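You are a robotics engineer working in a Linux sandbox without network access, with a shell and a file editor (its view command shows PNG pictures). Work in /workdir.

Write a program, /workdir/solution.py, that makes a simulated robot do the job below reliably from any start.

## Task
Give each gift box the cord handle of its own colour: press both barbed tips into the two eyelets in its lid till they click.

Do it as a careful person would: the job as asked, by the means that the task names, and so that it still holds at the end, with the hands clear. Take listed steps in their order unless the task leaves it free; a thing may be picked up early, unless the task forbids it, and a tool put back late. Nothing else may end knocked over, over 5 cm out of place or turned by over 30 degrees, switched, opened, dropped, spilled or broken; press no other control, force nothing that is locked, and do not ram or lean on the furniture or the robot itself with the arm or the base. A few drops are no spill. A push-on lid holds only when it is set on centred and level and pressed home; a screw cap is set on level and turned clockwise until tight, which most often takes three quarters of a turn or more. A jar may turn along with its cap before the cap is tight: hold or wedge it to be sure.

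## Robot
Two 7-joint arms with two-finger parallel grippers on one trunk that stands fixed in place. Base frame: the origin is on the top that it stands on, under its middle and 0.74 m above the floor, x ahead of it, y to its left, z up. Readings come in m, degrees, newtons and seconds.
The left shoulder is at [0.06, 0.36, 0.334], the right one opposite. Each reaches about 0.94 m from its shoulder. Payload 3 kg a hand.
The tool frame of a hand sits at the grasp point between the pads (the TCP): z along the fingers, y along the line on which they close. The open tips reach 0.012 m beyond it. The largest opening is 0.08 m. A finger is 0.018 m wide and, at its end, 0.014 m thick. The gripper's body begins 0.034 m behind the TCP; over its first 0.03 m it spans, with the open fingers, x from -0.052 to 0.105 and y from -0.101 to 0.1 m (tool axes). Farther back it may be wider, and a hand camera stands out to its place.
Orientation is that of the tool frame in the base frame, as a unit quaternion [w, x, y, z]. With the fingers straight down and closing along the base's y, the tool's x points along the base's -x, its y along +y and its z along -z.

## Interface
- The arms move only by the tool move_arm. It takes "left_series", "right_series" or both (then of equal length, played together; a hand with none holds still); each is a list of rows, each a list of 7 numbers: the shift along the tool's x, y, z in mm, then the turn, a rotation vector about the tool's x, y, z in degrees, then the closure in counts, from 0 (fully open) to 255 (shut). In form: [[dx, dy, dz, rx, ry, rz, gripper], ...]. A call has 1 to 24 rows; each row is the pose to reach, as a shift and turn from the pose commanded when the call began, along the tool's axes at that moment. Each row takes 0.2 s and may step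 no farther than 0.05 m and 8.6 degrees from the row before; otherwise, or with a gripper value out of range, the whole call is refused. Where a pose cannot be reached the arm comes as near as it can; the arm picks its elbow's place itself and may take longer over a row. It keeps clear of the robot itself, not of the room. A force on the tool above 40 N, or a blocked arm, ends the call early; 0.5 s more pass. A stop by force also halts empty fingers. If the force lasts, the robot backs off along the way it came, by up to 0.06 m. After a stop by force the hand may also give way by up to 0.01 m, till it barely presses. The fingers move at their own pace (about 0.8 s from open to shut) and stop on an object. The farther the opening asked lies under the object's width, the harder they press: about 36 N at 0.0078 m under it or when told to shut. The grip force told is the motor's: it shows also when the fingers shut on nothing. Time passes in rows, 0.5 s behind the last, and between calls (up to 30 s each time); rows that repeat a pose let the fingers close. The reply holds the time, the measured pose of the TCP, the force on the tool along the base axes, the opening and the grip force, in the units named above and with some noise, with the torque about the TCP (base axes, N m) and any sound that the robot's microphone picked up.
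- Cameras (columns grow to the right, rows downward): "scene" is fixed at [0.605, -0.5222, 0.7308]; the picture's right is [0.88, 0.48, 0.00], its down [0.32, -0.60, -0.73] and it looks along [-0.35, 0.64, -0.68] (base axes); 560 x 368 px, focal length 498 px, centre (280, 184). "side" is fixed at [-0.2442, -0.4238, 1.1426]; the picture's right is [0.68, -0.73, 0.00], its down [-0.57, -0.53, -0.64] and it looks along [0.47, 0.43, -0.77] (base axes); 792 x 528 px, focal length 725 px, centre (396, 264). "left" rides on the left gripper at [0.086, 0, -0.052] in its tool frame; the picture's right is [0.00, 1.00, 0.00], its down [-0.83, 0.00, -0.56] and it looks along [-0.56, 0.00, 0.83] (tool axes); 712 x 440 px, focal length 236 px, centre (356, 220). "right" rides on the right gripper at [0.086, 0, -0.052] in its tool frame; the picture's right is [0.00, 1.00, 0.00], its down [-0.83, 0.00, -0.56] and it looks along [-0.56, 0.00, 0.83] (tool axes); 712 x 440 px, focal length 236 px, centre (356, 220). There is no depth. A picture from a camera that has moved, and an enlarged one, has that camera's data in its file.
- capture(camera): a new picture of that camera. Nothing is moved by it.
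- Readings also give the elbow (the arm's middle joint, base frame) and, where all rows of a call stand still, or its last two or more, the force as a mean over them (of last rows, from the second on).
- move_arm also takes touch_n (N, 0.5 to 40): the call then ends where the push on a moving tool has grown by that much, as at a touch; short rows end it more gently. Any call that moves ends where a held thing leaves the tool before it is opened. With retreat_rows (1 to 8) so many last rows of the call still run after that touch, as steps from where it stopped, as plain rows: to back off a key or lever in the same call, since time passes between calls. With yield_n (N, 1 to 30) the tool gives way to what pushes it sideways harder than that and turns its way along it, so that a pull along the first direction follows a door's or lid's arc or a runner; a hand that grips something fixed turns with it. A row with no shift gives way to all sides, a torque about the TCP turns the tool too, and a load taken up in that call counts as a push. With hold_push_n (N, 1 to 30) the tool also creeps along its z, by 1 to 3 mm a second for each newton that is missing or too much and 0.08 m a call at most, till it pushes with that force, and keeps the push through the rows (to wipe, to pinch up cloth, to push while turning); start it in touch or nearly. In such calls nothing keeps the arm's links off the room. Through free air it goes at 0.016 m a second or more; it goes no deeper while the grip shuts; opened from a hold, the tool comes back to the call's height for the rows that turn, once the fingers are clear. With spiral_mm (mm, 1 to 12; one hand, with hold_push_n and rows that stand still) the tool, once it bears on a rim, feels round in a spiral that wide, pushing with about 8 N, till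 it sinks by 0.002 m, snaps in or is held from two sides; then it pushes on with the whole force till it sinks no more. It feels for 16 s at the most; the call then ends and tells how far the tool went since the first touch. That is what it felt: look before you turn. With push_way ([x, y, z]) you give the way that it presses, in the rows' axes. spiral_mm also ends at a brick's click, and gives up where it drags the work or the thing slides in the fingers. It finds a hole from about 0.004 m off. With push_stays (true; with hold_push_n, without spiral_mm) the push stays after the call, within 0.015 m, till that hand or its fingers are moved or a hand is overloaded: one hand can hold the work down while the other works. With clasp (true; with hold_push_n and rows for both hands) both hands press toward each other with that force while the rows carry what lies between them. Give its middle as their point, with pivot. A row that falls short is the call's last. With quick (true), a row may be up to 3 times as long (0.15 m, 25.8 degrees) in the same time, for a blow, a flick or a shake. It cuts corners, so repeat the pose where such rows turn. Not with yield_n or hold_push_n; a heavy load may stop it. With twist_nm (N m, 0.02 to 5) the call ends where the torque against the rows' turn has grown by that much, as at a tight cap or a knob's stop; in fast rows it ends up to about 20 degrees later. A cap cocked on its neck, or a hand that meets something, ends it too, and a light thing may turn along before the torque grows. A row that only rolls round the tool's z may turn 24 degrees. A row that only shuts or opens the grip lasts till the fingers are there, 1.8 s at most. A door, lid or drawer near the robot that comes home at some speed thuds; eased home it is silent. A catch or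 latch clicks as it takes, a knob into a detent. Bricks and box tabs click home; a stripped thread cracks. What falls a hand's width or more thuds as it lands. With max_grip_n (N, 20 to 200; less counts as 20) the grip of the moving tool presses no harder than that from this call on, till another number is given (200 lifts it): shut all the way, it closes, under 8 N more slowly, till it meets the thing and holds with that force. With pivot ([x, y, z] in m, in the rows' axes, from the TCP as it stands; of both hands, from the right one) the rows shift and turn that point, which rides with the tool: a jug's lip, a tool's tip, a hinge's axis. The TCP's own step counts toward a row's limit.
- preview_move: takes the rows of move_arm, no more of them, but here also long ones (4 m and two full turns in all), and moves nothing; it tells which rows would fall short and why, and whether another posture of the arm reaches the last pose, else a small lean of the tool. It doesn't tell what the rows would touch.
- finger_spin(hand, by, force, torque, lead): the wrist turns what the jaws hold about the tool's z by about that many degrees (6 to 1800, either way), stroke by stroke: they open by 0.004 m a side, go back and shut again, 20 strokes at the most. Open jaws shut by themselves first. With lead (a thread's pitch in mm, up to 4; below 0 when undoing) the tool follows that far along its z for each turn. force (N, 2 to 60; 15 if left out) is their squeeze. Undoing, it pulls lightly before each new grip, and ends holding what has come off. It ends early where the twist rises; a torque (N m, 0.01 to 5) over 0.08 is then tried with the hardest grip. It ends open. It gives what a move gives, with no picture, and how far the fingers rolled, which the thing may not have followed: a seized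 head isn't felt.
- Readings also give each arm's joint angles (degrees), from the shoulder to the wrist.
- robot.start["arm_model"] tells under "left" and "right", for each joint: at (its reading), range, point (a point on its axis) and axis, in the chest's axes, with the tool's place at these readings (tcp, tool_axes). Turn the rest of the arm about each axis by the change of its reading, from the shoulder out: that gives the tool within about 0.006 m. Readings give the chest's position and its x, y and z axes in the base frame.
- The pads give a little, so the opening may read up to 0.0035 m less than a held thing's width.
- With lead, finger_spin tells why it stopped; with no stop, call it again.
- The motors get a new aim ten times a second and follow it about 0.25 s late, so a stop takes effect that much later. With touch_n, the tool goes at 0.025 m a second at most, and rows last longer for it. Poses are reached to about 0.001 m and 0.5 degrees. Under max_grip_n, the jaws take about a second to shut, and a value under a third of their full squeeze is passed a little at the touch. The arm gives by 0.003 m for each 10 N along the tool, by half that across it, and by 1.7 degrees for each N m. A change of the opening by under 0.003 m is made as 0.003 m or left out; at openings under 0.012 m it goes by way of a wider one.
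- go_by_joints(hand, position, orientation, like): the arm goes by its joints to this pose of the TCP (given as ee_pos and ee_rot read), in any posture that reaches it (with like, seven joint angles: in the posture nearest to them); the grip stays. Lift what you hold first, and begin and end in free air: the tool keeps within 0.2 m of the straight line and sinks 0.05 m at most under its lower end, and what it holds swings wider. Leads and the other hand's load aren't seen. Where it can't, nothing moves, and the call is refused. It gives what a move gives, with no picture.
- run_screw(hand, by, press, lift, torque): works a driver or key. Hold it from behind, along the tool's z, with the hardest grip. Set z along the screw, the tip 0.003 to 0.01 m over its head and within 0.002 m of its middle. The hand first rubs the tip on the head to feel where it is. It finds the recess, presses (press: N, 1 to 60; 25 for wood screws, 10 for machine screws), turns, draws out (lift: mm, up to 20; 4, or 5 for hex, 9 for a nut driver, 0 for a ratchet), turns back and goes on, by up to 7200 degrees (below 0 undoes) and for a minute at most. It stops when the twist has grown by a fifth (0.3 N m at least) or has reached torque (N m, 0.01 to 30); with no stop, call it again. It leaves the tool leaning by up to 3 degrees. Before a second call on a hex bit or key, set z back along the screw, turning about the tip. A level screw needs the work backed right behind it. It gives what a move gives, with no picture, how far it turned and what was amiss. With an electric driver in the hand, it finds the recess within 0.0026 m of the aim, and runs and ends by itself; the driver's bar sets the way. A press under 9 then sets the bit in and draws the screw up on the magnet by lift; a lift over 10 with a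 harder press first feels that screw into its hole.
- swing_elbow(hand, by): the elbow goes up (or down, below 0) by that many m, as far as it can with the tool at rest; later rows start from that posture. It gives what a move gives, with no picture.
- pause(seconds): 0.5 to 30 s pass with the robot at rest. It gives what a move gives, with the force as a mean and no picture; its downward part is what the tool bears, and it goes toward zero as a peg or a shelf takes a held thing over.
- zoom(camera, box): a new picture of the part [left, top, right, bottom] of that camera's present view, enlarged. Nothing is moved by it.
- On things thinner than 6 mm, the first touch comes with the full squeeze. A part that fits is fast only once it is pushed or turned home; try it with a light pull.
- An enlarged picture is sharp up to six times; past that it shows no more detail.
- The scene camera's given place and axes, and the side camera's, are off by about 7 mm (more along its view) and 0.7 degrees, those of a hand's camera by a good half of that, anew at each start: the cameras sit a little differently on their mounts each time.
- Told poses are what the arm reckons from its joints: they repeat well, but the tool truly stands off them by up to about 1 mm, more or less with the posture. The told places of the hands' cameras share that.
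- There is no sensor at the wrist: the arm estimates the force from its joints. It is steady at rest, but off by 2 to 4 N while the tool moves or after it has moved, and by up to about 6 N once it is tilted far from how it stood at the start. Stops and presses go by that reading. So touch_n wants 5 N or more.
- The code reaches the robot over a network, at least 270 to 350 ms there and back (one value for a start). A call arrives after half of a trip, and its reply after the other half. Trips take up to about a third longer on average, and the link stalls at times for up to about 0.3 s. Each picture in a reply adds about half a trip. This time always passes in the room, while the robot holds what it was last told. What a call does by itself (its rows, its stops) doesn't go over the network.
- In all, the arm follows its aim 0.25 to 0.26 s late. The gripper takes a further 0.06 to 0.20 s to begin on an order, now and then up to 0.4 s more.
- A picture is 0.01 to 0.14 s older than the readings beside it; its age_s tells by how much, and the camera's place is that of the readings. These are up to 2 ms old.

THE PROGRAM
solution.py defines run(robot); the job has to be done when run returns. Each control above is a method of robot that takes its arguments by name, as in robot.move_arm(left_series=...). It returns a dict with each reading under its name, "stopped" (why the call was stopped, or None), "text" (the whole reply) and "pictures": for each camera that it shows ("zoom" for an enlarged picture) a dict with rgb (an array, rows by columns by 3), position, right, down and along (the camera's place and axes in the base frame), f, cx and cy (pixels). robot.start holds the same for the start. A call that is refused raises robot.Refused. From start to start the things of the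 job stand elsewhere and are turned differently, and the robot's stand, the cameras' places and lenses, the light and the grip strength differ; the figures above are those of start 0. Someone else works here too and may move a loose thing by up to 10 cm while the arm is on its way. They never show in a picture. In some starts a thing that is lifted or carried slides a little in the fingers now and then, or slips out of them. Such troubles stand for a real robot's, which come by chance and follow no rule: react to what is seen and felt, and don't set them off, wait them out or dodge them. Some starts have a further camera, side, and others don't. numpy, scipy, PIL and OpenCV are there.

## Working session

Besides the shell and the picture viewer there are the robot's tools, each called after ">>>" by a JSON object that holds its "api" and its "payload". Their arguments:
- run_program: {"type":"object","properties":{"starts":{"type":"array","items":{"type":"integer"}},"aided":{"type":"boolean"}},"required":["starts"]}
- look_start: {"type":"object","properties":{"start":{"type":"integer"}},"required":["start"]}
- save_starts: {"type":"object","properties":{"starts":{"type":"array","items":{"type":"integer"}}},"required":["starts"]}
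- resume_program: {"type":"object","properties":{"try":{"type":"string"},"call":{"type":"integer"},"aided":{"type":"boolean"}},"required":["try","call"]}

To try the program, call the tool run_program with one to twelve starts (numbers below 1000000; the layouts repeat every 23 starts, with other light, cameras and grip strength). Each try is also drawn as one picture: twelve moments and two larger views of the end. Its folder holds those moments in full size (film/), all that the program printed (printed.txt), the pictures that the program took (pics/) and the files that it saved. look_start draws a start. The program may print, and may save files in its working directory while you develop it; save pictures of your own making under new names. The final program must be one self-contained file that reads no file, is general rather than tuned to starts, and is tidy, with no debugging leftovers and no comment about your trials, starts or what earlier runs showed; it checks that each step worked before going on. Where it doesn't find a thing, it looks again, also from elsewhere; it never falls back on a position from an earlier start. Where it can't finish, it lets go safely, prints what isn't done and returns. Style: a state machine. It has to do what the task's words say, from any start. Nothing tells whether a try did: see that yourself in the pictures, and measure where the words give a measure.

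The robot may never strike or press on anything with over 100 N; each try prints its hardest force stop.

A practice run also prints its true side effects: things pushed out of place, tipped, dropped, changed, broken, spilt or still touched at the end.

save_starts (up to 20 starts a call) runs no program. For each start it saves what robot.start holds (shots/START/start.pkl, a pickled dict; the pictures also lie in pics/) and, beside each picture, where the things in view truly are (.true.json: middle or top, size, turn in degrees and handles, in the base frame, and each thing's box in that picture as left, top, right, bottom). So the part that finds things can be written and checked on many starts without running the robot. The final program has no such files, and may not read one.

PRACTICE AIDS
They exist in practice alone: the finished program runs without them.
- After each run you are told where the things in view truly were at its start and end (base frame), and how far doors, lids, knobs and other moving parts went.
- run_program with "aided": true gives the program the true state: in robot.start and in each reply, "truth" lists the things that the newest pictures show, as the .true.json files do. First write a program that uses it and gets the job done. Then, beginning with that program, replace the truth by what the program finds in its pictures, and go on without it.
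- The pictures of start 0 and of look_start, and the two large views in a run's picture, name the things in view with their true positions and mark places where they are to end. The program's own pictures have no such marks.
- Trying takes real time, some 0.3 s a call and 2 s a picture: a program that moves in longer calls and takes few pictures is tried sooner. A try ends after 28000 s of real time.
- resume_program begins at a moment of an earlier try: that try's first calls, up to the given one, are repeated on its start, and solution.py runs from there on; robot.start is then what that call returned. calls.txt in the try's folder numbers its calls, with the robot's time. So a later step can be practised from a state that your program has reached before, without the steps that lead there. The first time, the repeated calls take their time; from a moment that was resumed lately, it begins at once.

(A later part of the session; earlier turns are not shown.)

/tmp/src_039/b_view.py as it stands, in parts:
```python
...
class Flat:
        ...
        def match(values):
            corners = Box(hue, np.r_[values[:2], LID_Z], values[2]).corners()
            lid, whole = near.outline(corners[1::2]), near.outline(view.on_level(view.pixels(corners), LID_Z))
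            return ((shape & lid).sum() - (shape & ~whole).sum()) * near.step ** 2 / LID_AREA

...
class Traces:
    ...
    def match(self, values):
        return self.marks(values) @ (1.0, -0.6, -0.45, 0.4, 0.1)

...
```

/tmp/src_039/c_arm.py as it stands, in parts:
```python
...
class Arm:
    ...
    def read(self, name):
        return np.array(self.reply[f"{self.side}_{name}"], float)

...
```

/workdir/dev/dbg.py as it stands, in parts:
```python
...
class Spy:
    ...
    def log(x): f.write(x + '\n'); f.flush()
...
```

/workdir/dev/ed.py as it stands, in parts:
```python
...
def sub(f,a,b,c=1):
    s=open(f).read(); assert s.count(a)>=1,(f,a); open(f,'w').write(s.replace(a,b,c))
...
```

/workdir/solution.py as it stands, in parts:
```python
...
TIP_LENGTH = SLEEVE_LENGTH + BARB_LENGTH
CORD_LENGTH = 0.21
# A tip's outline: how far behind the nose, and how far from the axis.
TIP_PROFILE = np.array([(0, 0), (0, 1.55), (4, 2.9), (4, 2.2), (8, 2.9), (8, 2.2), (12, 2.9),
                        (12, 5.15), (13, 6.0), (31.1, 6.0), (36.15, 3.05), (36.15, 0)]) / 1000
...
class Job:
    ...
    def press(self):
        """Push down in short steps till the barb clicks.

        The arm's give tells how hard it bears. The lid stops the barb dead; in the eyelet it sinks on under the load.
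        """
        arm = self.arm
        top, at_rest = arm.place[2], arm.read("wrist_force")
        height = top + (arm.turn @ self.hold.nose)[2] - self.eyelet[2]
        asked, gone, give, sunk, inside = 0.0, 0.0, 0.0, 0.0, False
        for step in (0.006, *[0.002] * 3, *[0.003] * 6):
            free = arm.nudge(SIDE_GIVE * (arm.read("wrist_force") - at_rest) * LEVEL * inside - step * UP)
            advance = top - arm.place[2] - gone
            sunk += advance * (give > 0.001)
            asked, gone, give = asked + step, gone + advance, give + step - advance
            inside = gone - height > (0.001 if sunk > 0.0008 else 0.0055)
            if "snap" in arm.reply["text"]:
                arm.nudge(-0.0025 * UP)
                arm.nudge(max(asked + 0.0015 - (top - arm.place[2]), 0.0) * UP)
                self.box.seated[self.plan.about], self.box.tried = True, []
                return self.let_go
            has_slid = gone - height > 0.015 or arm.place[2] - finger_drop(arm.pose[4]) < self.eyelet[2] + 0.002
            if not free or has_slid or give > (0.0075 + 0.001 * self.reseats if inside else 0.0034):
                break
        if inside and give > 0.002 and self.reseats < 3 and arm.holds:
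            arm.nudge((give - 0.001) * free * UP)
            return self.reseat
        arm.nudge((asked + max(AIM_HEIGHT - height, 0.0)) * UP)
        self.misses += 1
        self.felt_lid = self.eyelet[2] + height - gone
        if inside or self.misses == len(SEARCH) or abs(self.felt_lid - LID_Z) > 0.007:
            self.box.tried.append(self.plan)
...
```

View /tmp/m.png

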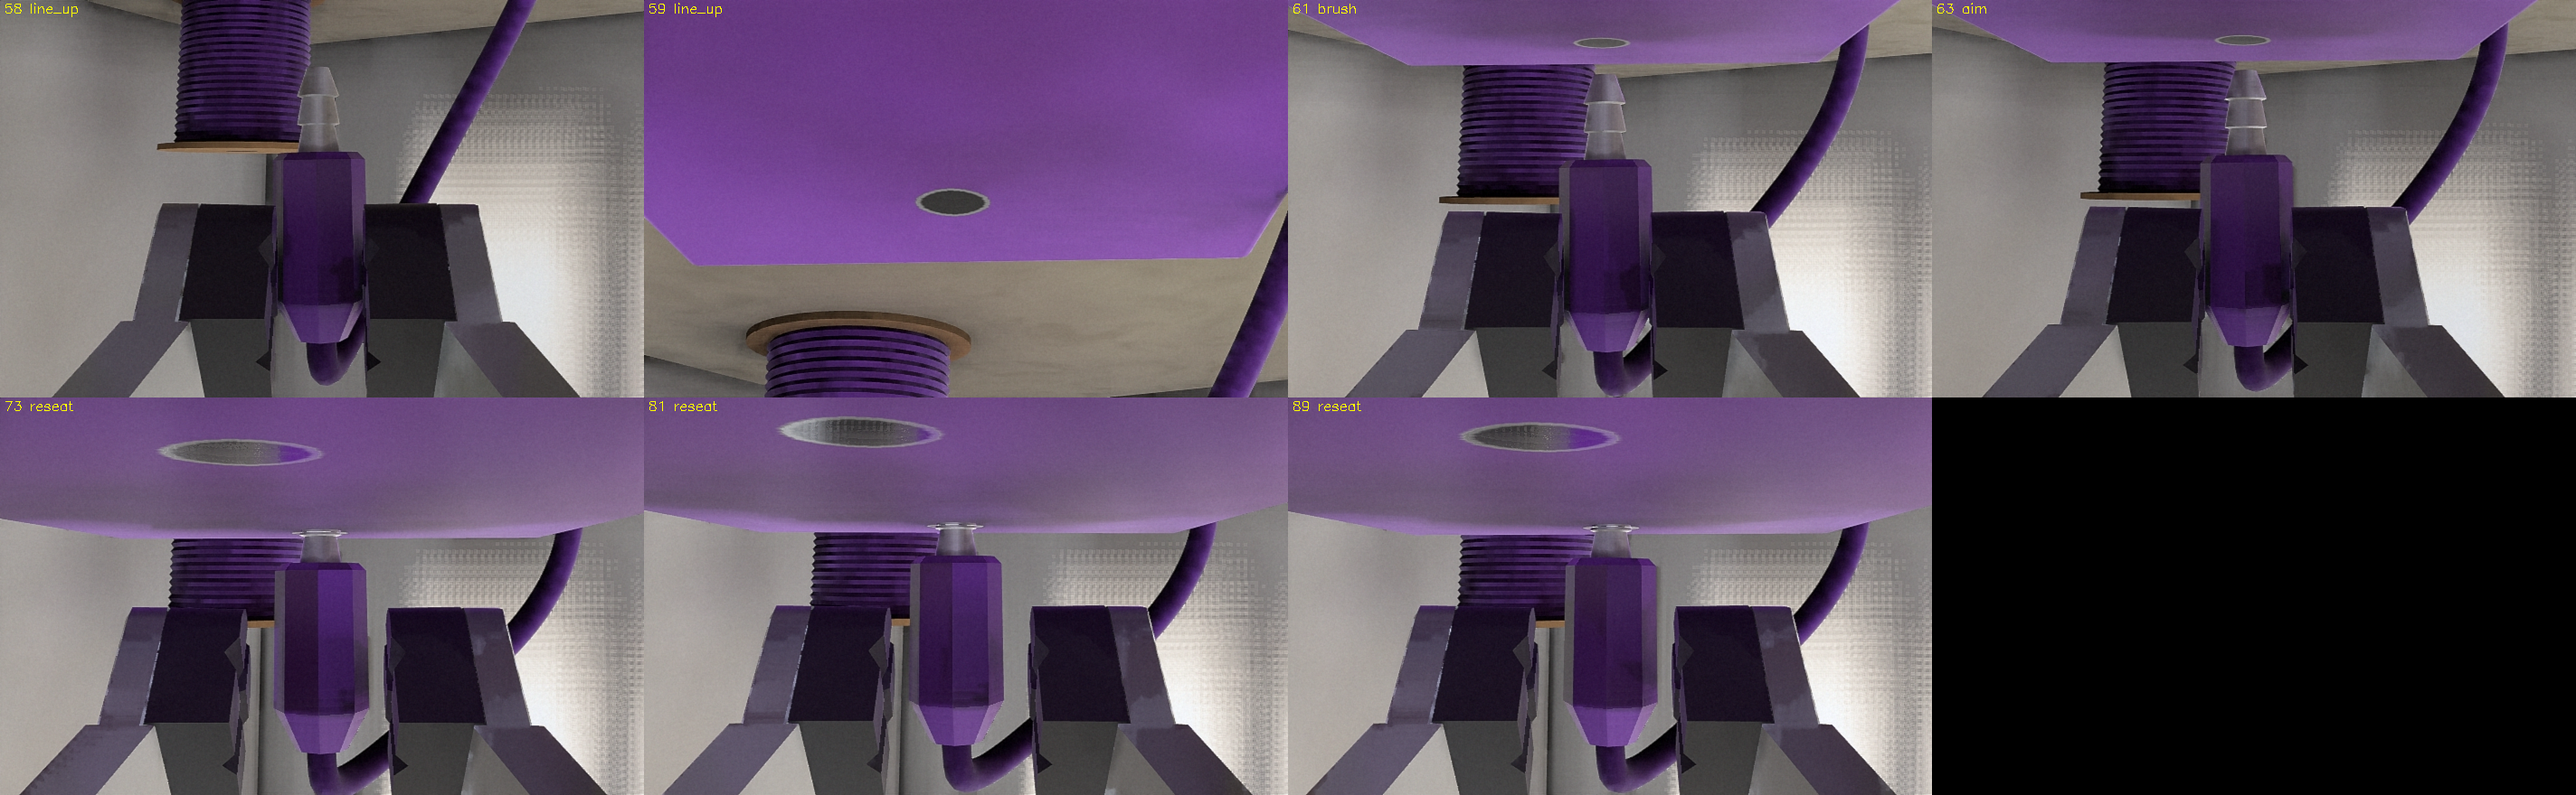

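```bash
cd /workdir && ./lg.sh 039_start45 0 4000 150 | awk '/^press/{p=1} /^(let_go|reseat|put_away|look_again)/{if(p)print; p=0} p' | tail -75; grep -n "def nudge" -A16 src/c_arm.py
```

```text
 eyelet [0.4204 0.0658 0.0605] felt 0.0524
let_go @271.8 #151
press @339.6 #190
 #191 341.6 move_arm l -> [0.4165 0.1463 0.0901] F [ 2.7 -0.7 0.8] w 0.0109 q [ 47. 9. -20. 158. 150. 43. -168.]
 #192 342.8 move_arm l -> [0.4167 0.1459 0.0888] F [ 3. -1.5 2.1] w 0.0109 q [ 47. 9. -20. 158. 150. 44. -168.]
 #193 343.9 move_arm l -> [0.4166 0.1461 0.0874] F [ 2.6 -0.8 3.8] w 0.0109 q [ 47. 10. -20. 158. 150. 44. -169.]
 #194 345.1 move_arm l -> [0.4169 0.146 0.085 ] F [ 1.5 -1.9 3.7] w 0.0109 q [ 47. 10. -20. 158. 151. 44. -169.]
 #195 346.3 move_arm l -> [0.4167 0.146 0.0838] F [ 0.5 -1.9 9.7] w 0.0109 q [ 47. 10. -20. 158. 151. 45. -169.]
 #196 347.5 move_arm l -> [0.4167 0.1461 0.0823] F [-0.6 -1.4 15.2] w 0.0109 q [ 47. 11. -20. 158. 151. 45. -169.]
 #197 348.7 move_arm l -> [0.4169 0.146 0.0784] F [ 0.4 -0.8 11.2] w 0.0109 q [ 47. 12. -20. 157. 151. 46. -169.] <heard: snap>
 #198 349.9 move_arm l -> [0.4169 0.1461 0.0784] F [-1.3 -0.6 20. ] w 0.0109 q [ 50. 12. -22. 158. 151. 47. -168.]
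 #199 351.1 move_arm l -> [0.417 0.146 0.0785] F [ 1.2 -1.5 3.9] w 0.0109 q [ 50. 12. -22. 157. 151. 46. -168.]
 eyelet [0.4224 0.1372 0.0605] felt 0.0524
let_go @351.1 #199
press @427.7 #237
 #238 431.6 move_arm l -> [0.4004 0.2782 0.0908] F [ 1.2 -0.2 -0.8] w 0.0109 q [ -36. 8. 32. 161. 95. 48. -165.]
 #239 432.8 move_arm l -> [0.4006 0.2784 0.0893] F [1.3 0.3 1.6] w 0.0109 q [ -36. 8. 31. 161. 95. 48. -166.]
 #240 434.0 move_arm l -> [0.4007 0.2784 0.0877] F [0.4 0. 5.1] w 0.0109 q [ -37. 9. 31. 161. 95. 48. -166.]
 #241 435.2 move_arm l -> [0.4006 0.2788 0.0859] F [1.1 0.6 5.1] w 0.0109 q [ -36. 9. 31. 161. 95. 48. -166.]
 #242 436.4 move_arm l -> [0.4007 0.2788 0.0844] F [ 0.5 0.5 10. ] w 0.0109 q [ -37. 10. 31. 160. 95. 48. -167.]
 #243 437.6 move_arm l -> [0.4006 0.2789 0.0808] F [0.7 0.2 7.4] w 0.0109 q [ -36. 11. 31. 160. 96. 47. -168.] <heard: snap>
 #244 438.8 move_arm l -> [0.4005 0.2789 0.0798] F [ 0.2 -0.1 13.9] w 0.0109 q [ -37. 11. 31. 160. 96. 48. -168.]
 #245 440.0 move_arm l -> [0.4005 0.2787 0.0799] F [1.3 2.2 4.3] w 0.0109 q [ -36. 11. 31. 160. 96. 47. -168.]
 eyelet [0.4032 0.2681 0.0605] felt 0.0524
let_go @440.0 #245
press @523.4 #299
 #300 525.4 move_arm r -> [0.4268 0.3288 0.0905] F [-2.2 1.7 3.3] w 0.0109 q [ 86. 55. -29. 87. -49. 17. 99.]
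 #301 526.5 move_arm r -> [0.4269 0.3288 0.0889] F [-2.3 1.6 5.8] w 0.0109 q [ 86. 56. -30. 87. -49. 17. 99.]
 #302 527.7 move_arm r -> [0.427 0.329 0.0881] F [-3.5 0.8 7.4] w 0.0109 q [ 86. 56. -30. 87. -49. 17. 99.]
 #303 528.9 move_arm r -> [0.4268 0.329 0.0871] F [-3.9 -0.5 9.8] w 0.0109 q [ 86. 56. -30. 86. -49. 17. 99.]
 #304 530.1 move_arm r -> [0.427 0.3291 0.0849] F [-0.6 0.7 12.3] w 0.0109 q [ 86. 56. -30. 86. -49. 17. 100.]
 #305 531.3 move_arm r -> [0.4269 0.3287 0.0839] F [-0.3 1.8 15. ] w 0.0109 q [ 87. 56. -30. 86. -49. 16. 100.]
 #306 532.5 move_arm r -> [0.4268 0.3287 0.083 ] F [-1.1 0.9 17.7] w 0.0109 q [ 87. 57. -30. 86. -49. 16. 100.]
 #307 533.7 move_arm r -> [0.4264 0.3286 0.0832] F [-2. 1.2 6.7] w 0.0109 q [ 86. 56. -30. 86. -49. 17. 100.]
 eyelet [0.4358 0.3329 0.0605] felt 0.0524
reseat @533.7 #307
press @540.6 #311
 #312 541.8 move_arm r -> [0.427 0.3287 0.084 ] F [-3.9 -0.3 14.7] w 0.0109 q [ 87. 56. -30. 86. -49. 17. 100.]
 #313 543.0 move_arm r -> [0.4265 0.3288 0.084 ] F [-4. -0.7 16.4] w 0.0109 q [ 87. 56. -30. 86. -49. 17. 100.]
 #314 544.2 move_arm r -> [0.4268 0.3292 0.0834] F [-4. -1.2 18.9] w 0.0109 q [ 87. 57. -30. 86. -49. 17. 100.]
 #315 545.4 move_arm r -> [0.4269 0.3291 0.0836] F [-2.1 3.5 6.9] w 0.0109 q [ 86. 56. -30. 86. -48. 17. 99.]
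 eyelet [0.436 0.3324 0.0605] felt 0.0524
reseat @545.4 #315
press @552.3 #319
 #320 553.5 move_arm r -> [0.427 0.3294 0.0841] F [-2.9 -0.9 14.5] w 0.0109 q [ 86. 57. -30. 86. -48. 18. 99.]
 #321 554.7 move_arm r -> [0.4273 0.3298 0.0838] F [-3.4 -2.5 18.2] w 0.0109 q [ 86. 57. -30. 86. -48. 18. 99.]
 #322 555.9 move_arm r -> [0.4273 0.3296 0.0829] F [-1.6 -0.8 19.3] w 0.0109 q [ 87. 57. -30. 86. -49. 17. 100.]
 #323 557.1 move_arm r -> [0.4272 0.3296 0.0791] F [-1.5 0.4 15.7] w 0.0109 q [ 87. 57. -30. 86. -49. 17. 100.] <heard: snap>
 #324 558.3 move_arm r -> [0.4272 0.3296 0.0791] F [-1.7 -1. 19.7] w 0.0109 q [ 87. 57. -30. 86. -49. 17. 100.]
 #325 559.5 move_arm r -> [0.427 0.3293 0.0792] F [1.2 3.6 5.1] w 0.0109 q [ 86. 57. -30. 86. -48. 17. 100.]
 eyelet [0.4357 0.3332 0.0605] felt 0.0524
let_go @559.5 #325
press @675.5 #381
 #382 677.5 move_arm r -> [ 0.4 -0.1422 0.0912] F [0.3 1.7 2.1] w 0.0109 q [ -25. 14. 44. 155. 107. 40. -166.]
 #383 678.7 move_arm r -> [ 0.4002 -0.1422 0.0898] F [0.2 0.6 2. ] w 0.0109 q [ -25. 14. 44. 155. 108. 40. -167.]
 #384 679.9 move_arm r -> [ 0.4002 -0.1421 0.0889] F [2.2 0.5 5.7] w 0.0109 q [ -25. 15. 43. 155. 108. 40. -167.]
 #385 681.1 move_arm r -> [ 0.4002 -0.1423 0.0865] F [2.8 2.3 5.5] w 0.0109 q [ -25. 15. 43. 154. 108. 39. -168.]
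 #386 682.3 move_arm r -> [ 0.4003 -0.1423 0.085 ] F [ 0.2 1.6 12.2] w 0.0109 q [ -25. 16. 43. 154. 108. 39. -168.]
 #387 683.5 move_arm r -> [ 0.4003 -0.1424 0.0812] F [0.1 2.7 9.2] w 0.0109 q [ -24. 17. 42. 154. 108. 39. -169.] <heard: snap>
 #388 684.6 move_arm r -> [ 0.4004 -0.1422 0.08 ] F [-0.5 2.4 12.9] w 0.0109 q [ -24. 17. 42. 154. 108. 39. -169.]
 #389 685.8 move_arm r -> [ 0.4004 -0.1422 0.08 ] F [0.8 2.5 5.7] w 0.0109 q [ -24. 17. 42. 154. 108. 39. -169.]
 eyelet [ 0.4018 -0.133 0.0605] felt 0.0524
let_go @685.8 #389
press @768.2 #442
 #443 770.1 move_arm l -> [ 0.4164 -0.057 0.0908] F [ 1.3 -1.6 -1.1] w 0.0109 q [ -30. 64. 67. 135. -148. 38. 94.]
 #444 771.3 move_arm l -> [ 0.4168 -0.0568 0.0895] F [ 1.8 -0.7 2. ] w 0.0109 q [ -30. 64. 67. 135. -148. 38. 94.]
 #445 772.5 move_arm l -> [ 0.4166 -0.0569 0.0879] F [ 1.7 -0.3 4.9] w 0.0109 q [ -30. 64. 67. 135. -148. 38. 94.]
 #446 773.7 move_arm l -> [ 0.4167 -0.0568 0.0861] F [ 1.2 -0.8 3.2] w 0.0109 q [ -30. 64. 67. 135. -148. 38. 94.]
 #447 774.9 move_arm l -> [ 0.4167 -0.0567 0.0849] F [0.9 0.1 7.7] w 0.0109 q [ -30. 64. 66. 135. -149. 39. 94.]
 #448 776.1 move_arm l -> [ 0.4166 -0.0565 0.0838] F [ 1.7 0.4 13.3] w 0.0109 q [ -30. 65. 66. 135. -149. 39. 94.]
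 #449 777.3 move_arm l -> [ 0.4167 -0.0565 0.0797] F [ 1.8 -0.9 11.6] w 0.0109 q [ -29. 65. 66. 135. -150. 39. 94.] <heard: snap>
 #450 778.5 move_arm l -> [ 0.4167 -0.0565 0.0796] F [ 1.9 0. 17.4] w 0.0109 q [ -30. 65. 66. 135. -150. 39. 95.]
 #451 779.7 move_arm l -> [ 0.4168 -0.0565 0.0797] F [ 1.5 -1.6 3.1] w 0.0109 q [ -29. 65. 66. 135. -149. 39. 94.]
 eyelet [ 0.4225 -0.0648 0.0605] felt 0.0524
let_go @779.7 #451
161:    def nudge(self, shift, **options):
162-        """Shift the commanded pose by a short step in base axes."""
163-        row = self.row((np.zeros(3), self.turn), np.asarray(shift, float), self.turn)
164-        return self.send([row, row], **options)
165-
166-    def set_opening(self, width):
167-        self.closure = float(255 * (1 - width / 0.08))
168-
169-    def grip(self, width):
170-        self.set_opening(width)
171-        self.send([[0, 0, 0, 0, 0, 0, self.closure]] * 3)
172-
173-    def swing_to(self, joints, splits=2):
174-        """Go to a posture by the joints, in shorter legs if need be; tell whether that worked."""
175-        place, turn = (part[0] for part in self.chain.forward(joints[None])[:2])
176-        quaternion = np.roll(Rotation.from_matrix(turn).as_quat(), 1)
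177-        try:
```

```bash
cd /workdir && cat > dev/x30.py <<'EOF'
import re,glob,sys,numpy as np
rows=[]
for f in sorted(glob.glob('/workdir/runs/03[0-9]_start*/log.txt')):
    L=open(f).read().split('\n'); i=0; lastF=None; lastz=None
    pat=re.compile(r'move_arm ([lr]).*-> \[([^\]]*)\] F \[([^\]]*)\].* q \[([^\]]*)\]')
    seq=None; res=0
    for l in L:
        m=pat.search(l)
        if l.startswith('press @'):
            seq=dict(f=f.split('/')[-2],n=l.split('#')[1],z0=lastz,F0=lastF,steps=[],res=res)
        elif re.match(r'^[a-z_]+ @',l):
            st=l.split()[0]
            if seq: seq['next']=st; rows.append(seq); seq=None
            if st=='reseat': res+=1
            elif st!='press': res=0
        if m:
            z=float(m.group(2).split()[2]); F=np.array(m.group(3).split(),float); q=np.array(m.group(4).split(),float)
            if seq is not None: seq['steps'].append((z,F[2],'snap' in l,q))
            lastz,lastF=z,F[2]
steps=[0.006]+[0.002]*3+[0.003]*6
S=[];X=[]
for r in rows:
    st=r['steps']; 
    if not st: continue
    k=[i for i,s in enumerate(st) if s[2]]
    asked=np.cumsum(steps)
    if k:
        k=k[0]
        if k==0: continue
        give=asked[k-1]-(r['z0']-st[k-1][0]); S.append((give*1000,st[k-1][1]-r['F0'],r['res']))
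    elif r['next'] in('reseat','put_away'):
        k=len(st)-2
        if k<0 or k>9: continue
        give=asked[k]-(r['z0']-st[k][0]); X.append((r['f'],r['n'],r['res'],r['next'],round(give*1000,1),round(st[k][1]-r['F0'],1),round(st[k][1],1),st[k][3][[1,3]]))
S=np.array(S); print(len(S)); 
for p in (5,25,50,75,95,99,100): print(p,np.percentile(S[:,:2],p,axis=0).round(1))
print(np.bincount(S[:,2].astype(int)))
for x in X: print(*x)
EOF
python dev/x30.py
```

```text
240
5 [2.3 9. ]
25 [ 4.  12.1]
50 [ 4.6 14. ]
75 [ 5.1 15.8]
95 [ 7.  18.4]
99 [ 7.6 20.4]
100 [ 9. 21.]
[225  12   3]
033_start142 334 0 reseat 8.6 22.9 24.4 [ 30. 134.]
034_start184 57 0 reseat 7.5 18.5 19.9 [ 54. 107.]
034_start186 260 0 reseat 7.7 14.9 16.4 [ 54. 110.]
034_start186 271 1 reseat 9.8 17.0 19.8 [ 54. 110.]
034_start188 100 0 reseat 9.5 24.1 25.3 [ 72. 120.]
034_start192 115 0 reseat 8.3 22.6 21.7 [51. 87.]
035_start191 217 0 put_away -0.3 2.1 -1.1 [-84. 144.]
035_start193 125 0 reseat 7.8 20.9 20.1 [ 67. 128.]
035_start193 328 0 put_away 0.2 2.3 -0.7 [ 12. 157.]
035_start194 56 0 put_away -0.1 0.6 2.4 [ 43. 108.]
035_start195 141 0 reseat 8.8 25.5 24.0 [ 15. 150.]
035_start195 299 0 put_away 5.2 12.9 10.9 [ 57. 116.]
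035_start207 242 0 put_away 0.4 0.7 0.5 [ 20. 138.]
035_start207 346 0 reseat 9.6 21.9 23.8 [ 66. 100.]
036_start209 288 0 reseat 7.5 16.8 19.5 [ 55. 111.]
036_start209 370 0 reseat 8.9 17.2 19.2 [ 46. 122.]
036_start210 64 0 reseat 8.4 22.8 23.6 [ 53. 107.]
036_start210 222 0 reseat 7.6 17.9 17.2 [ 39. 117.]
039_start36 110 0 reseat 8.5 19.5 18.4 [ 65. 132.]
039_start37 352 0 reseat 7.7 17.1 19.7 [ 68. 101.]
039_start40 178 0 reseat 8.5 19.4 18.4 [66. 92.]
039_start40 190 1 reseat 8.8 17.8 15.6 [66. 92.]
039_start42 220 0 reseat 8.9 26.7 27.3 [ 26. 144.]
039_start45 63 0 reseat 8.2 12.0 13.7 [53. 90.]
039_start45 75 1 reseat 9.6 12.6 15.6 [53. 91.]
039_start45 83 2 reseat 9.7 13.8 15.4 [53. 90.]
039_start45 91 3 put_away 10.7 15.3 18.8 [54. 90.]
039_start45 299 0 reseat 8.3 13.2 17.7 [57. 86.]
039_start45 311 1 reseat 9.3 14.0 18.9 [57. 86.]
```

```bash
cd /workdir && cat dev/ed.py && python - <<'EOF'
import sys; sys.path.insert(0,'dev')
from ed import *
sub(J,"for step in (0.006, *[0.002] * 3, *[0.003] * 6):","for step in (0.006, *[0.002] * 3, *[0.003] * 7):")
sub(J,"""            if not free or has_slid or give > (0.0075 + 0.001 * self.reseats if inside else 0.0034):
""","""            is_gentle = (arm.read("wrist_force") - at_rest)[2] < CLICK_FORCE
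            if not free or has_slid or give > (0.0075 + 0.001 * self.reseats + 0.003 * is_gentle if inside else 0.0034):
""")
sub(A,"CORD_LENGTH = 0.21\n","CORD_LENGTH = 0.21\nCLICK_FORCE = 16.0  # N\n")
EOF
./build.sh final; awk 'length>120' solution.py; python -m pyflakes solution.py 2>&1 | head; cat src/b_view.py
```

```text
A,B,C,D,J=['/workdir/src/'+x+'.py' for x in('a_head','b_view','c_arm','d_world','e_job')]
def sub(f,a,b,c=1):
    s=open(f).read(); assert s.count(a)>=1,(f,a); open(f,'w').write(s.replace(a,b,c))
def fn(f,start,end,new):
    """replace from the line that starts with start up to (not including) end"""
    s=open(f).read(); i=s.index(start); j=len(s) if end is None else s.index(end,i+1); open(f,'w').write(s[:i]+new+s[j:])
1838 solution.py
python3.13: No module named pyflakes


# ---------------------------------------------------------------- pictures

class View:
    """A picture with its camera; the mount is the camera's shift and turn from its told place."""

    def __init__(self, picture, mount):
        self.picture = picture
        self.rgb = picture["rgb"]
        self.focal, self.middle = picture["f"], np.array([picture["cx"], picture["cy"]])
        told = np.array([picture["right"], picture["down"], picture["along"]]).T
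        self.origin = picture["position"] + told @ mount[:3]
        self.axes = told @ Rotation.from_rotvec(mount[3:]).as_matrix()

    def pixels(self, points):
        """Array coordinates (column, row) of points."""
        seen = (points - self.origin) @ self.axes
        return self.middle - 0.5 + self.focal * seen[..., :2] / np.maximum(seen[..., 2:], 1e-3)

    def rays(self, pixels):
        flat = (pixels + 0.5 - self.middle) / self.focal
        return unit(np.concatenate([flat, np.ones_like(flat[..., :1])], -1) @ self.axes.T)

    def on_level(self, pixels, z):
        rays = self.rays(np.asarray(pixels, float))
        return self.origin + rays * ((z - self.origin[2]) / np.minimum(rays[..., 2:], -1e-3))

    def shows(self, points):
        """Whether all these points are in the picture and are seen well from above."""
        pixels, steep = self.pixels(points), unit(self.origin - points)[..., 2] > 0.4
        return bool(steep.all() and (pixels > 0).all() and (pixels < self.rgb.shape[1::-1]).all())

    def sample(self, points):
        """The colours seen at a grid of points; black where the picture doesn't reach."""
        where = self.pixels(points).astype(np.float32)
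        return cv2.remap(self.rgb, where[..., 0], where[..., 1], cv2.INTER_LINEAR)


class Flat:
    """What a view shows of a level square, redrawn as seen from straight above."""

    def __init__(self, view, middle, reach, step):
        ticks = np.arange(-reach, reach + step / 2, step)
        self.step = step
        self.points = middle + np.stack([*np.meshgrid(ticks, ticks, indexing="ij"), np.zeros((len(ticks),) * 2)], -1)
        self.rgb = view.sample(self.points).astype(np.float32)

    def cells(self, points):
        return (points - self.points[0, 0])[..., :2] / self.step

    def at(self, layer, points):
        return map_coordinates(layer, np.moveaxis(self.cells(points), -1, 0), order=1)

    def disc(self, radius):
        size = int(radius / self.step)
        return (np.hypot(*np.mgrid[-size:size + 1, -size:size + 1]) <= radius / self.step).astype(np.uint8)

    def blur(self, layer, sigma):
        return cv2.GaussianBlur(layer.astype(np.float32), (0, 0), sigma / self.step)

    def outline(self, points):
        """The cells inside the convex hull of points."""
        hull = cv2.convexHull(np.round(16 * self.cells(points)[:, ::-1]).clip(-1e6, 1e6).astype(np.int32))
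        return cv2.fillConvexPoly(np.zeros(self.rgb.shape[:2], np.uint8), hull, 1, shift=4) > 0

    def joins(self, mask, one, other):
        """Whether two points lie on the same piece of a mask."""
        pieces = cv2.connectedComponents(mask.astype(np.uint8))[1]
        rows, columns = self.cells(np.array([one, other])).astype(int).clip(0, len(pieces) - 1).T
        return len(set(pieces[rows, columns])) == 1

    def blobs(self, mask, radius):
        """The mask's parts that are thick enough to hold a disc."""
        count, labels = cv2.connectedComponents(cv2.morphologyEx(mask.astype(np.uint8), cv2.MORPH_OPEN,
                                                                 self.disc(radius)))
        return [labels == label for label in range(1, count)]


def colour_plane(rgb):
    """Each colour as a complex number: its angle is the hue and its size the saturation."""
    rgb = rgb.astype(np.float32)
    return rgb @ np.exp(2j * np.pi / 3 * np.arange(3)).astype(np.complex64) / (rgb.max(-1) + 10)


def tint(rgb, hue):
    """How much each colour is of this hue, from 0 to 1."""
    colour = colour_plane(rgb) * np.complex64(np.exp(-1j * np.radians(hue)))
    return np.clip((colour.real - 1.1 * np.abs(colour.imag)) / 0.4, 0.0, 1.0)


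def vivid_hues(view):
    """The hues of the strongly coloured things in a view."""
    colour = colour_plane(cv2.blur(view.rgb, (3, 3)))
    counts = np.histogram(np.angle(colour[np.abs(colour) > 0.4], deg=True), 360, (-180, 180))[0]
    counts = gaussian_filter1d(counts.astype(float), 5.0, mode="wrap")
    tallest = np.max([np.roll(counts, shift) for shift in range(-25, 26)], 0)
    return np.flatnonzero((counts == tallest) & (counts > 0.03 * counts.max())) - 179.5


def polish(score, start, steps):
    """The nearby arguments that give the highest score, and that score."""
    simplex = np.vstack([np.zeros(len(steps)), np.eye(len(steps))])
    best = minimize(lambda change: -score(start + change * steps), simplex[0], method="Nelder-Mead",
                    options={"initial_simplex": simplex, "xatol": 0.03, "fatol": 1e-3})
    return start + best.x * steps, -best.fun


def find_eyelet(view, near, reach):
    """The middle of the pale or dark dot on a lid within reach of a place, or None."""
    flat = Flat(view, near, reach + 0.009, 0.0004)
    chroma = flat.blur(flat.rgb.max(-1) - flat.rgb.min(-1), 0.0005)
    lid = np.median(chroma)
    if lid < 15:
        return None
    lack = np.clip(1 - chroma / lid, 0.0, 1.0)
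    dot = flat.disc(0.8 * EYELET_RADIUS)
    inside = cv2.filter2D(lack, -1, dot / dot.sum())
    within = np.linalg.norm(flat.points - near, axis=-1) < reach
    places = flat.points[within]
    contrast = inside[within] - np.sort(flat.at(lack, places[:, None] + 0.007 * RING), 1)[:, -2]
    if contrast.max() < 0.2:
        return None
    middle = places[contrast.argmax()]
    level = 0.4 * flat.at(inside, middle[None])[0]
    for _ in range(3):
        weight = np.clip(lack - level, 0.0, level) * (np.linalg.norm(flat.points - middle, axis=-1) < 0.0058)
        middle = np.average(flat.points.reshape(-1, 3), 0, weight.ravel() + 1e-9)
    return middle


def find_box(view, hue, farthest):
    """The box of this hue by its outline, no farther ahead than given, or None."""
    flat = Flat(view, np.array([0.35, 0.0, LID_Z]), 0.52, 0.004)
    found = []
    for blob in flat.blobs(tint(flat.rgb, hue) > 0.5, 0.016):
        if not 0.6 < blob.sum() * flat.step ** 2 / LID_AREA < 3.5:
            continue
        middle = flat.points[blob].mean(0)
        if middle[0] > farthest or not view.shows(middle):
            continue
        near = Flat(view, middle, 0.13, 0.0015)
        parts = near.blobs(tint(near.rgb, hue) > 0.5, 0.004)
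        if not parts:
            continue
        shape = max(parts, key=np.sum)

        def match(values):
            corners = Box(hue, np.r_[values[:2], LID_Z], values[2]).corners()
            lid, whole = near.outline(corners[1::2]), near.outline(view.on_level(view.pixels(corners), LID_Z))
            return ((shape & lid).sum() - (shape & ~whole).sum()) * near.step ** 2 / LID_AREA

        first = max((np.r_[middle[:2], angle] for angle in range(0, 180, 15)), key=match)
        found.append(polish(match, first, np.array([0.008, 0.008, 8.0])))
    values, score = max(found, key=lambda fit: fit[1], default=(np.zeros(3), 0.0))
    box = Box(hue, np.r_[values[:2], LID_Z], values[2])
    return box if score > 0.87 and view.shows(box.corners()[1::2]) else None


def settle_on_eyelets(view, box, reach=0.008):
    """Move a box onto those of its empty eyelets that the view shows, and tell how many they are."""
    seen = {which: find_eyelet(view, box.eyelet(which), reach) for which in (0, 1) if not box.seated[which]}
    seen = {which: place for which, place in seen.items() if place is not None}
    if len(seen) == 2:
        if abs(np.linalg.norm(seen[1] - seen[0]) - EYELET_GAP) > 0.004:
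            return 0
        box.angle = bearing(seen[1] - seen[0])
    if seen:
        box.middle = box.middle + np.mean([place - box.eyelet(which) for which, place in seen.items()], 0)
    return len(seen)


def patch(along, across):
    return np.array(list(product(along, across))) / 1000


SLEEVE_SPOTS = patch(np.arange(-18.5, 0, 3.4), (-4.5, -1.5, 1.5, 4.5))
BESIDE_SPOTS = patch(np.arange(-17.0, 0, 3.0), (-8.5, 8.5))
AHEAD_SPOTS = patch((1.5, 4.0), (-4.5, -1.5, 1.5, 4.5))
BARB_SPOTS = patch((3.0, 5.0, 7.0, 9.0), (-1.0, 1.0))
BESIDE_BARB_SPOTS = patch((4.0, 8.0), (-7.0, 7.0))
CORD_SPOTS = patch((-25.0, -28.0), (0.0,))


class Traces:
    """What a view shows of one box's handle in a square of the table."""

    def __init__(self, view, box, boxes, middle, reach, step):
        self.box, self.boxes = box, boxes
        self.flat = flat = Flat(view, np.r_[middle[:2], SLEEVE_RADIUS], reach, step)
        self.colour = colour = tint(flat.rgb, box.hue)
        glare = flat.rgb.max(-1) > 210
        colour[glare] = cv2.morphologyEx(colour, cv2.MORPH_CLOSE, flat.disc(0.005))[glare]
        for other in boxes:
            hidden = flat.outline(view.on_level(view.pixels(other.corners()), SLEEVE_RADIUS))
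            colour[cv2.dilate(hidden.astype(np.uint8), flat.disc(0.003)) > 0] = 0.0
        for blob in flat.blobs(colour > 0.5, 0.012):
            colour[cv2.dilate(blob.astype(np.uint8), flat.disc(0.006)) > 0] = 0.0
        self.soft, self.light = flat.blur(colour, 0.0007), flat.blur(np.log(flat.rgb.min(-1) + 10), 0.0007)

    @property
    def places(self):
        """The places that the handle covers."""
        return self.flat.points[self.colour > 0.35]

    def marks(self, values):
        """For sleeves' fronts and headings: the colour on, beside and ahead of each, the barb and the cord."""
        axes = np.stack([heading(values[..., 2]), heading(values[..., 2] + 90.0)], -2)

        def mean(layer, spots):
            return self.flat.at(layer, values[..., None, :] * LEVEL + spots @ axes).mean(-1)

        barb = np.clip(mean(self.light, BARB_SPOTS) - mean(self.light, BESIDE_BARB_SPOTS), -0.3, 0.6)
        return np.stack([mean(self.soft, SLEEVE_SPOTS), mean(self.soft, BESIDE_SPOTS), mean(self.soft, AHEAD_SPOTS),
                         barb, mean(self.soft, CORD_SPOTS)], -1)

    def match(self, values):
        return self.marks(values) @ (1.0, -0.6, -0.45, 0.4, 0.1)

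    def tip_near(self, values):
        values, score = polish(self.match, values, np.array([0.002, 0.002, 8.0]))
        return Tip(self.box, np.r_[values[:2], SLEEVE_RADIUS], wrap(values[2]), score)

    def tips(self):
        """The tips that lie flat, the clearest first."""
        flat, found, tips = self.flat, [], []
        for blob in flat.blobs(self.colour > 0.5, 0.004):
            places = flat.points[blob][:, :2]
            order = places[np.argsort(places @ np.linalg.eigh(np.cov(places.T))[1][:, 1])]
            for part in np.array_split(order, int(np.clip(len(order) * flat.step ** 2 / 0.00016, 1, 6))):
                guesses = np.vstack([np.c_[part + 0.011 * heading(angle)[:2], np.full(len(part), angle)]
                                     for angle in range(0, 360, 15)])
                found.append(self.tip_near(guesses[self.match(guesses).argmax()]))
        for tip in sorted(found, key=lambda tip: -tip.score):
            sleeve, _, _, barb, _ = self.marks(np.r_[tip.front[:2], tip.angle])
            if tip.score > 0.72 and sleeve > 0.58 and barb > 0.1 and all(map(tip.is_apart_from, tips)):
                tips.append(tip)
        if len(tips) > 1:
            any_colour = np.max([tint(flat.rgb, other.hue) for other in self.boxes], 0)
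            ends = tips[0].middle, tips[1].middle
            covered = flat.joins(any_colour > 0.15, *ends) and not flat.joins(self.colour > 0.15, *ends)
            tips[0].covered = tips[1].covered = covered
        return tips


def fit_mount(views, eyelets):
    """The camera's shift and turn that make these views agree on the eyelets, or None if they show too few."""
    sightings = []
    for view in views:
        seen = {k: find_eyelet(view, eyelet, 0.018) for k, eyelet in enumerate(eyelets)}
        seen = {k: view.pixels(place) for k, place in seen.items() if place is not None}
        if seen:
            sightings.append((view.picture, list(seen), np.array(list(seen.values()))))
    if len(sightings) < 4:
        return None

    def misses(values):
        mount, places = values[:6], values[6:].reshape(-1, 2)
        parts = [(View(picture, mount).on_level(pixels, LID_Z)[:, :2] - places[which]).ravel() / 0.0003
                 for picture, which, pixels in sightings]
        return np.concatenate(parts + [mount / np.repeat([0.004, 0.008], 3), (places - eyelets[:, :2]).ravel() / 0.02])

    values = np.r_[np.zeros(6), eyelets[:, :2].ravel()]
    for scale in (10.0, 1.0):
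        fit = least_squares(misses, values, loss="cauchy", f_scale=scale, x_scale=0.001)
        values = fit.x
    return values[:6] if np.median(np.abs(fit.fun)) < 2.0 else None


def tip_edges():
    """Points on the edges of an eight-sided tip that points along x, from its nose.

    Each row has the place, the edge's direction, the normals of the faces that meet
    there, and whether the edge is on the round barb and so shows only as an outline.
    """
    def corner(ring, angle):
        back, radius = TIP_PROFILE[ring]
        return np.r_[-back, radius / np.cos(np.pi / 8) * heading(angle)[:2]]

    def normal(ring, angle):
        back, wider = TIP_PROFILE[ring + 1] - TIP_PROFILE[ring]
        return np.r_[wider, back * heading(angle)[:2]]

    edges = []
    for ring, angle in product(range(1, len(TIP_PROFILE) - 1), np.arange(0.0, 360.0, 45.0)):
        start, face = corner(ring, angle + 22.5), normal(ring, angle)
        edges.append((start, corner(ring, angle - 22.5), face, normal(ring - 1, angle), False))
        if TIP_PROFILE[ring + 1, 0] > TIP_PROFILE[ring, 0]:
            edges.append((start, corner(ring + 1, angle + 22.5), face, normal(ring, angle + 45.0),
                          TIP_PROFILE[ring, 0] < BARB_LENGTH))
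    rows = []
    for start, end, *rest in edges:
        count = int(np.linalg.norm(end - start) / 0.0016) + 1
        rows += [np.hstack([start + (end - start) * (k + 0.5) / count, unit(end - start), *rest]) for k in range(count)]
    return np.array(rows)


TIP_EDGES = tip_edges()


class Edges:
    """Which way a view's edges run, with faint and strong ones made alike."""

    def __init__(self, view, blur):
        smooth = cv2.GaussianBlur(np.sqrt(view.rgb.astype(np.float32) + 4), (0, 0), blur)
        down, right = np.gradient(smooth, axis=(0, 1))
        twice = ((right + 1j * down) ** 2).sum(-1)
        size = np.sqrt(np.abs(twice)).astype(np.float32)
        twice /= (size + 1e-6) * (cv2.dilate(size, np.ones((2 * int(2 * blur) + 1,) * 2, np.uint8)) + 0.08 / blur)
        self.view, self.layer = view, np.dstack([twice.real, twice.imag]).astype(np.float32)

    def match(self, noses, axes):
        """How well a tip with each of these noses and axes fits the edges, from 0 to 1."""
        place, way, one, other = np.split(TIP_EDGES[:, :12], 4, axis=1)
        eye = (self.view.origin - noses)[:, None] @ axes - place
        one, other = (eye * one).sum(-1) > 0, (eye * other).sum(-1) > 0
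        seen = np.where(TIP_EDGES[:, 12] > 0, one ^ other, one | other)
        pixels, further = (self.view.pixels(noses[:, None] + points @ axes.transpose(0, 2, 1))
                           for points in (place, place + 1e-4 * way))
        angle = 2 * np.arctan2(*np.moveaxis(further - pixels, -1, 0)[::-1])
        found = cv2.remap(self.layer, pixels.astype(np.float32), None, cv2.INTER_LINEAR)
        across = -found[..., 0] * np.cos(angle) - found[..., 1] * np.sin(angle)
        return (seen * np.maximum(across, 0.0)).sum(1) / seen.sum(1)


def fit_tip(view, tips_at, ticks):
    """The values at which a tip fits a view best, and how well; the search starts from a grid of ticks.

    tips_at gives the noses and the axes for rows of values.
    """
    steps = np.array([row[1] - row[0] for row in ticks])
    moves = np.array([move for move in product((-1, 0, 1), repeat=len(ticks)) if np.abs(move).sum() <= 2])
    values = np.array(list(product(*ticks)), float)
    edges = Edges(view, 3.0)
    scores = np.concatenate([edges.match(*tips_at(part)) for part in np.array_split(values, len(values) // 400 + 1)])
    for blur, share, rounds, kept in ((3.0, 0.45, 3, 12), (1.8, 0.22, 4, 6), (1.2, 0.09, 6, 3)):
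        edges, values = Edges(view, blur), values[np.argsort(-scores)[:kept]]
        for _ in range(rounds):
            near = values[:, None] + share * steps * moves
            scores = edges.match(*tips_at(near.reshape(-1, len(ticks)))).reshape(near.shape[:2])
            values, scores = near[np.arange(len(near)), scores.argmax(1)], scores.max(1)
    return values[scores.argmax()], scores.max()


def rolled(along, side, roll):
    """Axes of tips with these directions, rolled about them."""
    cos, sin = np.moveaxis(heading(roll)[..., :2, None], -2, 0)
    third = np.cross(along, side)
    return np.stack([along, cos * side + sin * third, cos * third - sin * side], -1)


def fit_hold(view, place, turn, hold):
    """How the tip sits in the fingers by the hand's own view, or None if it isn't seen there.

    Its distance and slant are the least sure, so they are changed only where that fits clearly better.
    """
    ray = unit(hold.middle - CAMERA_AT)
    shifts = np.array([np.cross(ray, SIDE), SIDE, ray]) / 1000

    def tips_at(values):
        roll, across, side, yaw, farther, slant = np.pad(values, ((0, 0), (0, 6 - values.shape[1]))).T
        along = unit(heading(hold.slant + slant)[:, [0, 2, 1]] + np.radians(yaw)[:, None] * SIDE)
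        noses = hold.middle + np.c_[across, side, farther] @ shifts + TIP_LENGTH / 2 * along
        return place + noses @ turn.T, turn @ rolled(along, unit(SIDE - along * along[:, 1:2]), roll)

    ticks = [(0, 22.5), np.arange(-10, 10.1, 0.625), np.arange(-2.25, 2.3, 0.75), (-4, 0, 4)]
    values, score = fit_tip(view, tips_at, ticks)
    if score < 0.52:
        others, other_score = fit_tip(view, tips_at, ticks + [(-6, 0, 6), np.arange(-24, 25, 12)])
        if other_score > max(score + 0.07, 0.41):
            values, score = others, other_score
    if score < (0.31 if abs(values[1]) < 3.0 else 0.37):
        return None
    nose, axes = (part[0] for part in tips_at(values[None]))
    return Hold((nose - place) @ turn, bearing((axes[:, 0] @ turn)[::2]), values[3])
```

```bash
cd /workdir && cat src/c_arm.py
```

```text
# ---------------------------------------------------------------- the arms

class Chain:
    """An arm's kinematics, for many postures at once."""

    def __init__(self, model, chest):
        self.rest = np.array(model["at"])
        self.low, self.high = np.array(model["range"]).T
        self.points = np.array(model["point"]) + chest
        self.axes = unit(np.array(model["axis"]))
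        crosses = [np.cross(np.eye(3), axis) for axis in self.axes]
        self.terms = [np.c_[cross, cross @ cross, *line] for cross, *line in zip(crosses, self.points, self.axes)]
        self.tcp = np.array(model["tcp"]) + chest
        self.tool = np.array(model["tool_axes"]).T

    def forward(self, joints):
        """The tool's places and axes, and each joint's point and axis."""
        count = len(joints)
        turn, shift = np.eye(3)[..., None].repeat(count, 2), np.zeros((3, count))
        points, axes = np.zeros((7, 3, count)), np.zeros((7, 3, count))
        for i, angle in enumerate(np.radians(joints - self.rest).T):
            terms = self.terms[i].T @ turn
            points[i], axes[i] = terms[:, 6] + shift, terms[:, 7]
            turn = turn + np.sin(angle) * terms[:, :3] + (1 - np.cos(angle)) * terms[:, 3:6]
            shift = points[i] - self.points[i] @ turn
        return [np.moveaxis(part, -1, 0) for part in (self.tcp @ turn + shift, self.tool.T @ turn, points, axes)]

    def seeds(self, place, turn):
        """First guesses for each tool pose, with the elbow and the wrist in several postures."""
        postures = np.array([(swing, 30, -0.7 * swing, 130, wrist, 30, 0)
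                             for swing in range(-56, 89, 8) for wrist in (-120, 0, 120)], float)
        joints = np.tile(postures, (len(place), 1))
        place, turn = np.repeat(place, len(postures), 0), np.repeat(turn, len(postures), 0)
        reach = place - 0.2 * turn[:, :, 2] - self.points[0]
        joints[:, 0] += np.degrees(np.arctan2(reach[:, 1], reach[:, 0])) * self.axes[0, 2]
        _, tool, _, axes = self.forward(joints)
        rest = tool.transpose(0, 2, 1) @ turn
        roll = np.arctan2(rest[:, 1, 0] - rest[:, 0, 1], rest[:, 0, 0] + rest[:, 1, 1])
        joints[:, 6] += np.degrees(roll) * np.sign((axes[:, 6] * tool[:, :, 2]).sum(1))
        return joints, len(postures)

    def solve(self, place, turn, joints, rounds=7, fresh=False, lever=0.3):
        """Joint angles near the given ones, and how far each is inside its range (below 0: no solution).

        A fresh guess first keeps its shoulder's swing, then gives it up to get off the joints' limits.
        The lever weighs the tool's turn against its place.
        """
        middle, span = (self.low + self.high) / 2, (self.high - self.low) / 2
        for left in range(18 if fresh else rounds, 0, -1):
            at, tool, points, axes = self.forward(joints)
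            error = np.c_[place - at, lever * spin_of(turn @ tool.transpose(0, 2, 1))]
            slope = np.concatenate([np.cross(axes, at[:, None] - points), lever * axes], 2)
            wish = np.zeros_like(joints)
            if left > 9:
                slope[:, 0] = 0.0
            elif fresh and left > 2:
                joints = middle + wrap(joints - middle)
                wish = np.radians(np.sign(middle - joints) * np.clip(np.abs(joints - middle) - span + 16, 0, 16))
            error_left = error - np.einsum("nj,njk->nk", wish, slope)
            inner = slope.transpose(0, 2, 1) @ slope + 1e-4 * np.eye(6)
            step = wish + (slope @ np.linalg.solve(inner, error_left[..., None]))[..., 0]
            joints = joints + np.degrees(step * np.minimum(1.0, 0.6 / (np.abs(step).max(1, keepdims=True) + 1e-9)))
        return joints, np.where(length(error)[:, None] < 0.002, span - np.abs(joints - middle), -99.0)

    def link_spheres(self, joints):
        """The elbow, the forearm and the wrist as spheres' middles."""
        points, axes = self.forward(joints)[2:]
        share = np.linspace(0.0, 1.0, 6)[:, None]
        elbow, across = points[:, 3, None], 0.05 * axes[:, 3, None]
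        forearm = elbow * (1 - share) + points[:, 5, None] * share
        return np.concatenate([elbow + across, elbow - across, forearm], 1)

    def parked_line(self):
        """A line through the parked arm, from its foot to its hand."""
        place, _, points, _ = self.forward(PARK_JOINTS[None])
        return [points[0, 0] * LEVEL, points[0, 0], points[0, 2], points[0, 5], place[0] + 0.05 * UP]


class Arm:
    """One arm: its readings, its moves and its camera."""

    def __init__(self, robot, side):
        self.robot, self.side = robot, side
        self.chain = Chain(robot.start["arm_model"][side], np.array(robot.start["chest position"]))
        self.neighbour = [point * [1, -1, 1] for point in self.chain.parked_line()]
        self.foot = self.chain.points[0] * LEVEL
        self.reply = robot.start
        self.closure = 0.0
        self.mount = np.zeros(6)
        self.parked = False
        lens = robot.start["pictures"][side]
        self.focal, self.picture_size = lens["f"], np.array(lens["rgb"].shape[1::-1])

    def read(self, name):
        return np.array(self.reply[f"{self.side}_{name}"], float)

    @property
    def place(self):
        return self.read("ee_pos")

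    @property
    def turn(self):
        return Rotation.from_quat(np.roll(self.read("ee_rot"), -1)).as_matrix()

    @property
    def joints(self):
        return self.read("joint angles")

    @property
    def pose(self):
        turn = self.turn
        angle = bearing(turn[:, 1]) - 90.0
        return np.r_[self.place, angle, np.degrees(np.arctan2(turn[:, 2] @ heading(angle), -turn[2, 2]))]

    @property
    def holds(self):
        """Whether the fingers are shut on something as thick as a tip."""
        return self.closure > 250 and 0.008 < self.read("gripper_width") < 0.015

    def send(self, rows, **options):
        self.reply = self.robot.move_arm(**{f"{self.side}_series": rows}, **options)
        return not self.reply["stopped"]

    def row(self, origin, place, turn):
        shift = origin[1].T @ (place - origin[0]) * 1000
        spin = Rotation.from_matrix(origin[1].T @ turn).as_rotvec(degrees=True)
        return [*map(float, shift), *map(float, spin), self.closure]

    def steps(self, poses, stride, swing):
        """Tool frames from here through the poses, no more than a stride and a swing apart."""
        steps = [(self.place, self.turn)]
        for place, turn in zip(*frames(poses)):
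            last_place, last_turn = steps[-1]
            spin = Rotation.from_matrix(last_turn.T @ turn).as_rotvec(degrees=True)
            count = int(max(np.linalg.norm(place - last_place) / stride, np.linalg.norm(spin) / swing)) + 1
            steps += [(last_place + (place - last_place) * share,
                       last_turn @ Rotation.from_rotvec(spin * share, degrees=True).as_matrix())
                      for share in np.arange(1, count + 1) / count]
        return steps

    def reaches(self, poses):
        """Whether the robot expects to get through these poses from its present posture."""
        steps = self.steps(poses, 0.25, 30.0)
        rows = [self.row(steps[0], *step) for step in steps[1:25]]
        return "short" not in self.robot.preview_move(**{f"{self.side}_series": rows})["text"]

    def follow(self, poses, stride=0.035, **options):
        """Go through the poses in straight lines; tell whether the last one was reached."""
        steps = self.steps(poses, stride, 7.5)
        for first in range(0, len(steps) - 1, 22):
            if not self.send([self.row(steps[first], *step) for step in steps[first + 1:first + 23]], **options):
                return False
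        return self.is_at(*steps[-1])

    def is_at(self, place, turn):
        off = Rotation.from_matrix(self.turn.T @ turn).magnitude()
        return np.linalg.norm(self.place - place) < 0.005 and np.degrees(off) < 3.0

    def nudge(self, shift, **options):
        """Shift the commanded pose by a short step in base axes."""
        row = self.row((np.zeros(3), self.turn), np.asarray(shift, float), self.turn)
        return self.send([row, row], **options)

    def set_opening(self, width):
        self.closure = float(255 * (1 - width / 0.08))

    def grip(self, width):
        self.set_opening(width)
        self.send([[0, 0, 0, 0, 0, 0, self.closure]] * 3)

    def swing_to(self, joints, splits=2):
        """Go to a posture by the joints, in shorter legs if need be; tell whether that worked."""
        place, turn = (part[0] for part in self.chain.forward(joints[None])[:2])
        quaternion = np.roll(Rotation.from_matrix(turn).as_quat(), 1)
        try:
            self.reply = self.robot.go_by_joints(hand=self.side, position=place.tolist(),
                                                 orientation=quaternion.tolist(), like=joints.tolist())
        except self.robot.Refused:
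            return splits > 0 and all(self.swing_to(stop, splits - 1) for stop in ((self.joints + joints) / 2, joints))
        return self.is_at(place, turn) and not self.reply["stopped"]

    def from_camera(self, point):
        return CAMERA_AXES.T @ (self.turn.T @ (point - self.place) - CAMERA_AT)

    def sees(self, point):
        """Whether a point is in the part of the camera's picture that the fingers leave free."""
        right, down, along = self.from_camera(point)
        return abs(right) < 1.35 * along and -0.85 * along < down < 0.05 * along

    def look(self, target=None, radius=None):
        """A picture from the hand's camera: all of it, or enlarged about a target."""
        if target is None:
            return View(self.robot.capture(camera=self.side)["pictures"][self.side], self.mount)
        seen = self.from_camera(target)
        depth, size = max(seen[2], 0.02), self.picture_size
        half = size / size[1] * np.clip(self.focal * radius / depth, size[1] / 12, size[1] / 2)
        middle = np.clip(size / 2 + self.focal * seen[:2] / depth, half, size - half)
        box = np.round(np.r_[middle - half, middle + half]).astype(int).tolist()
        return View(self.robot.zoom(camera=self.side, box=box)["pictures"]["zoom"], self.mount)
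```

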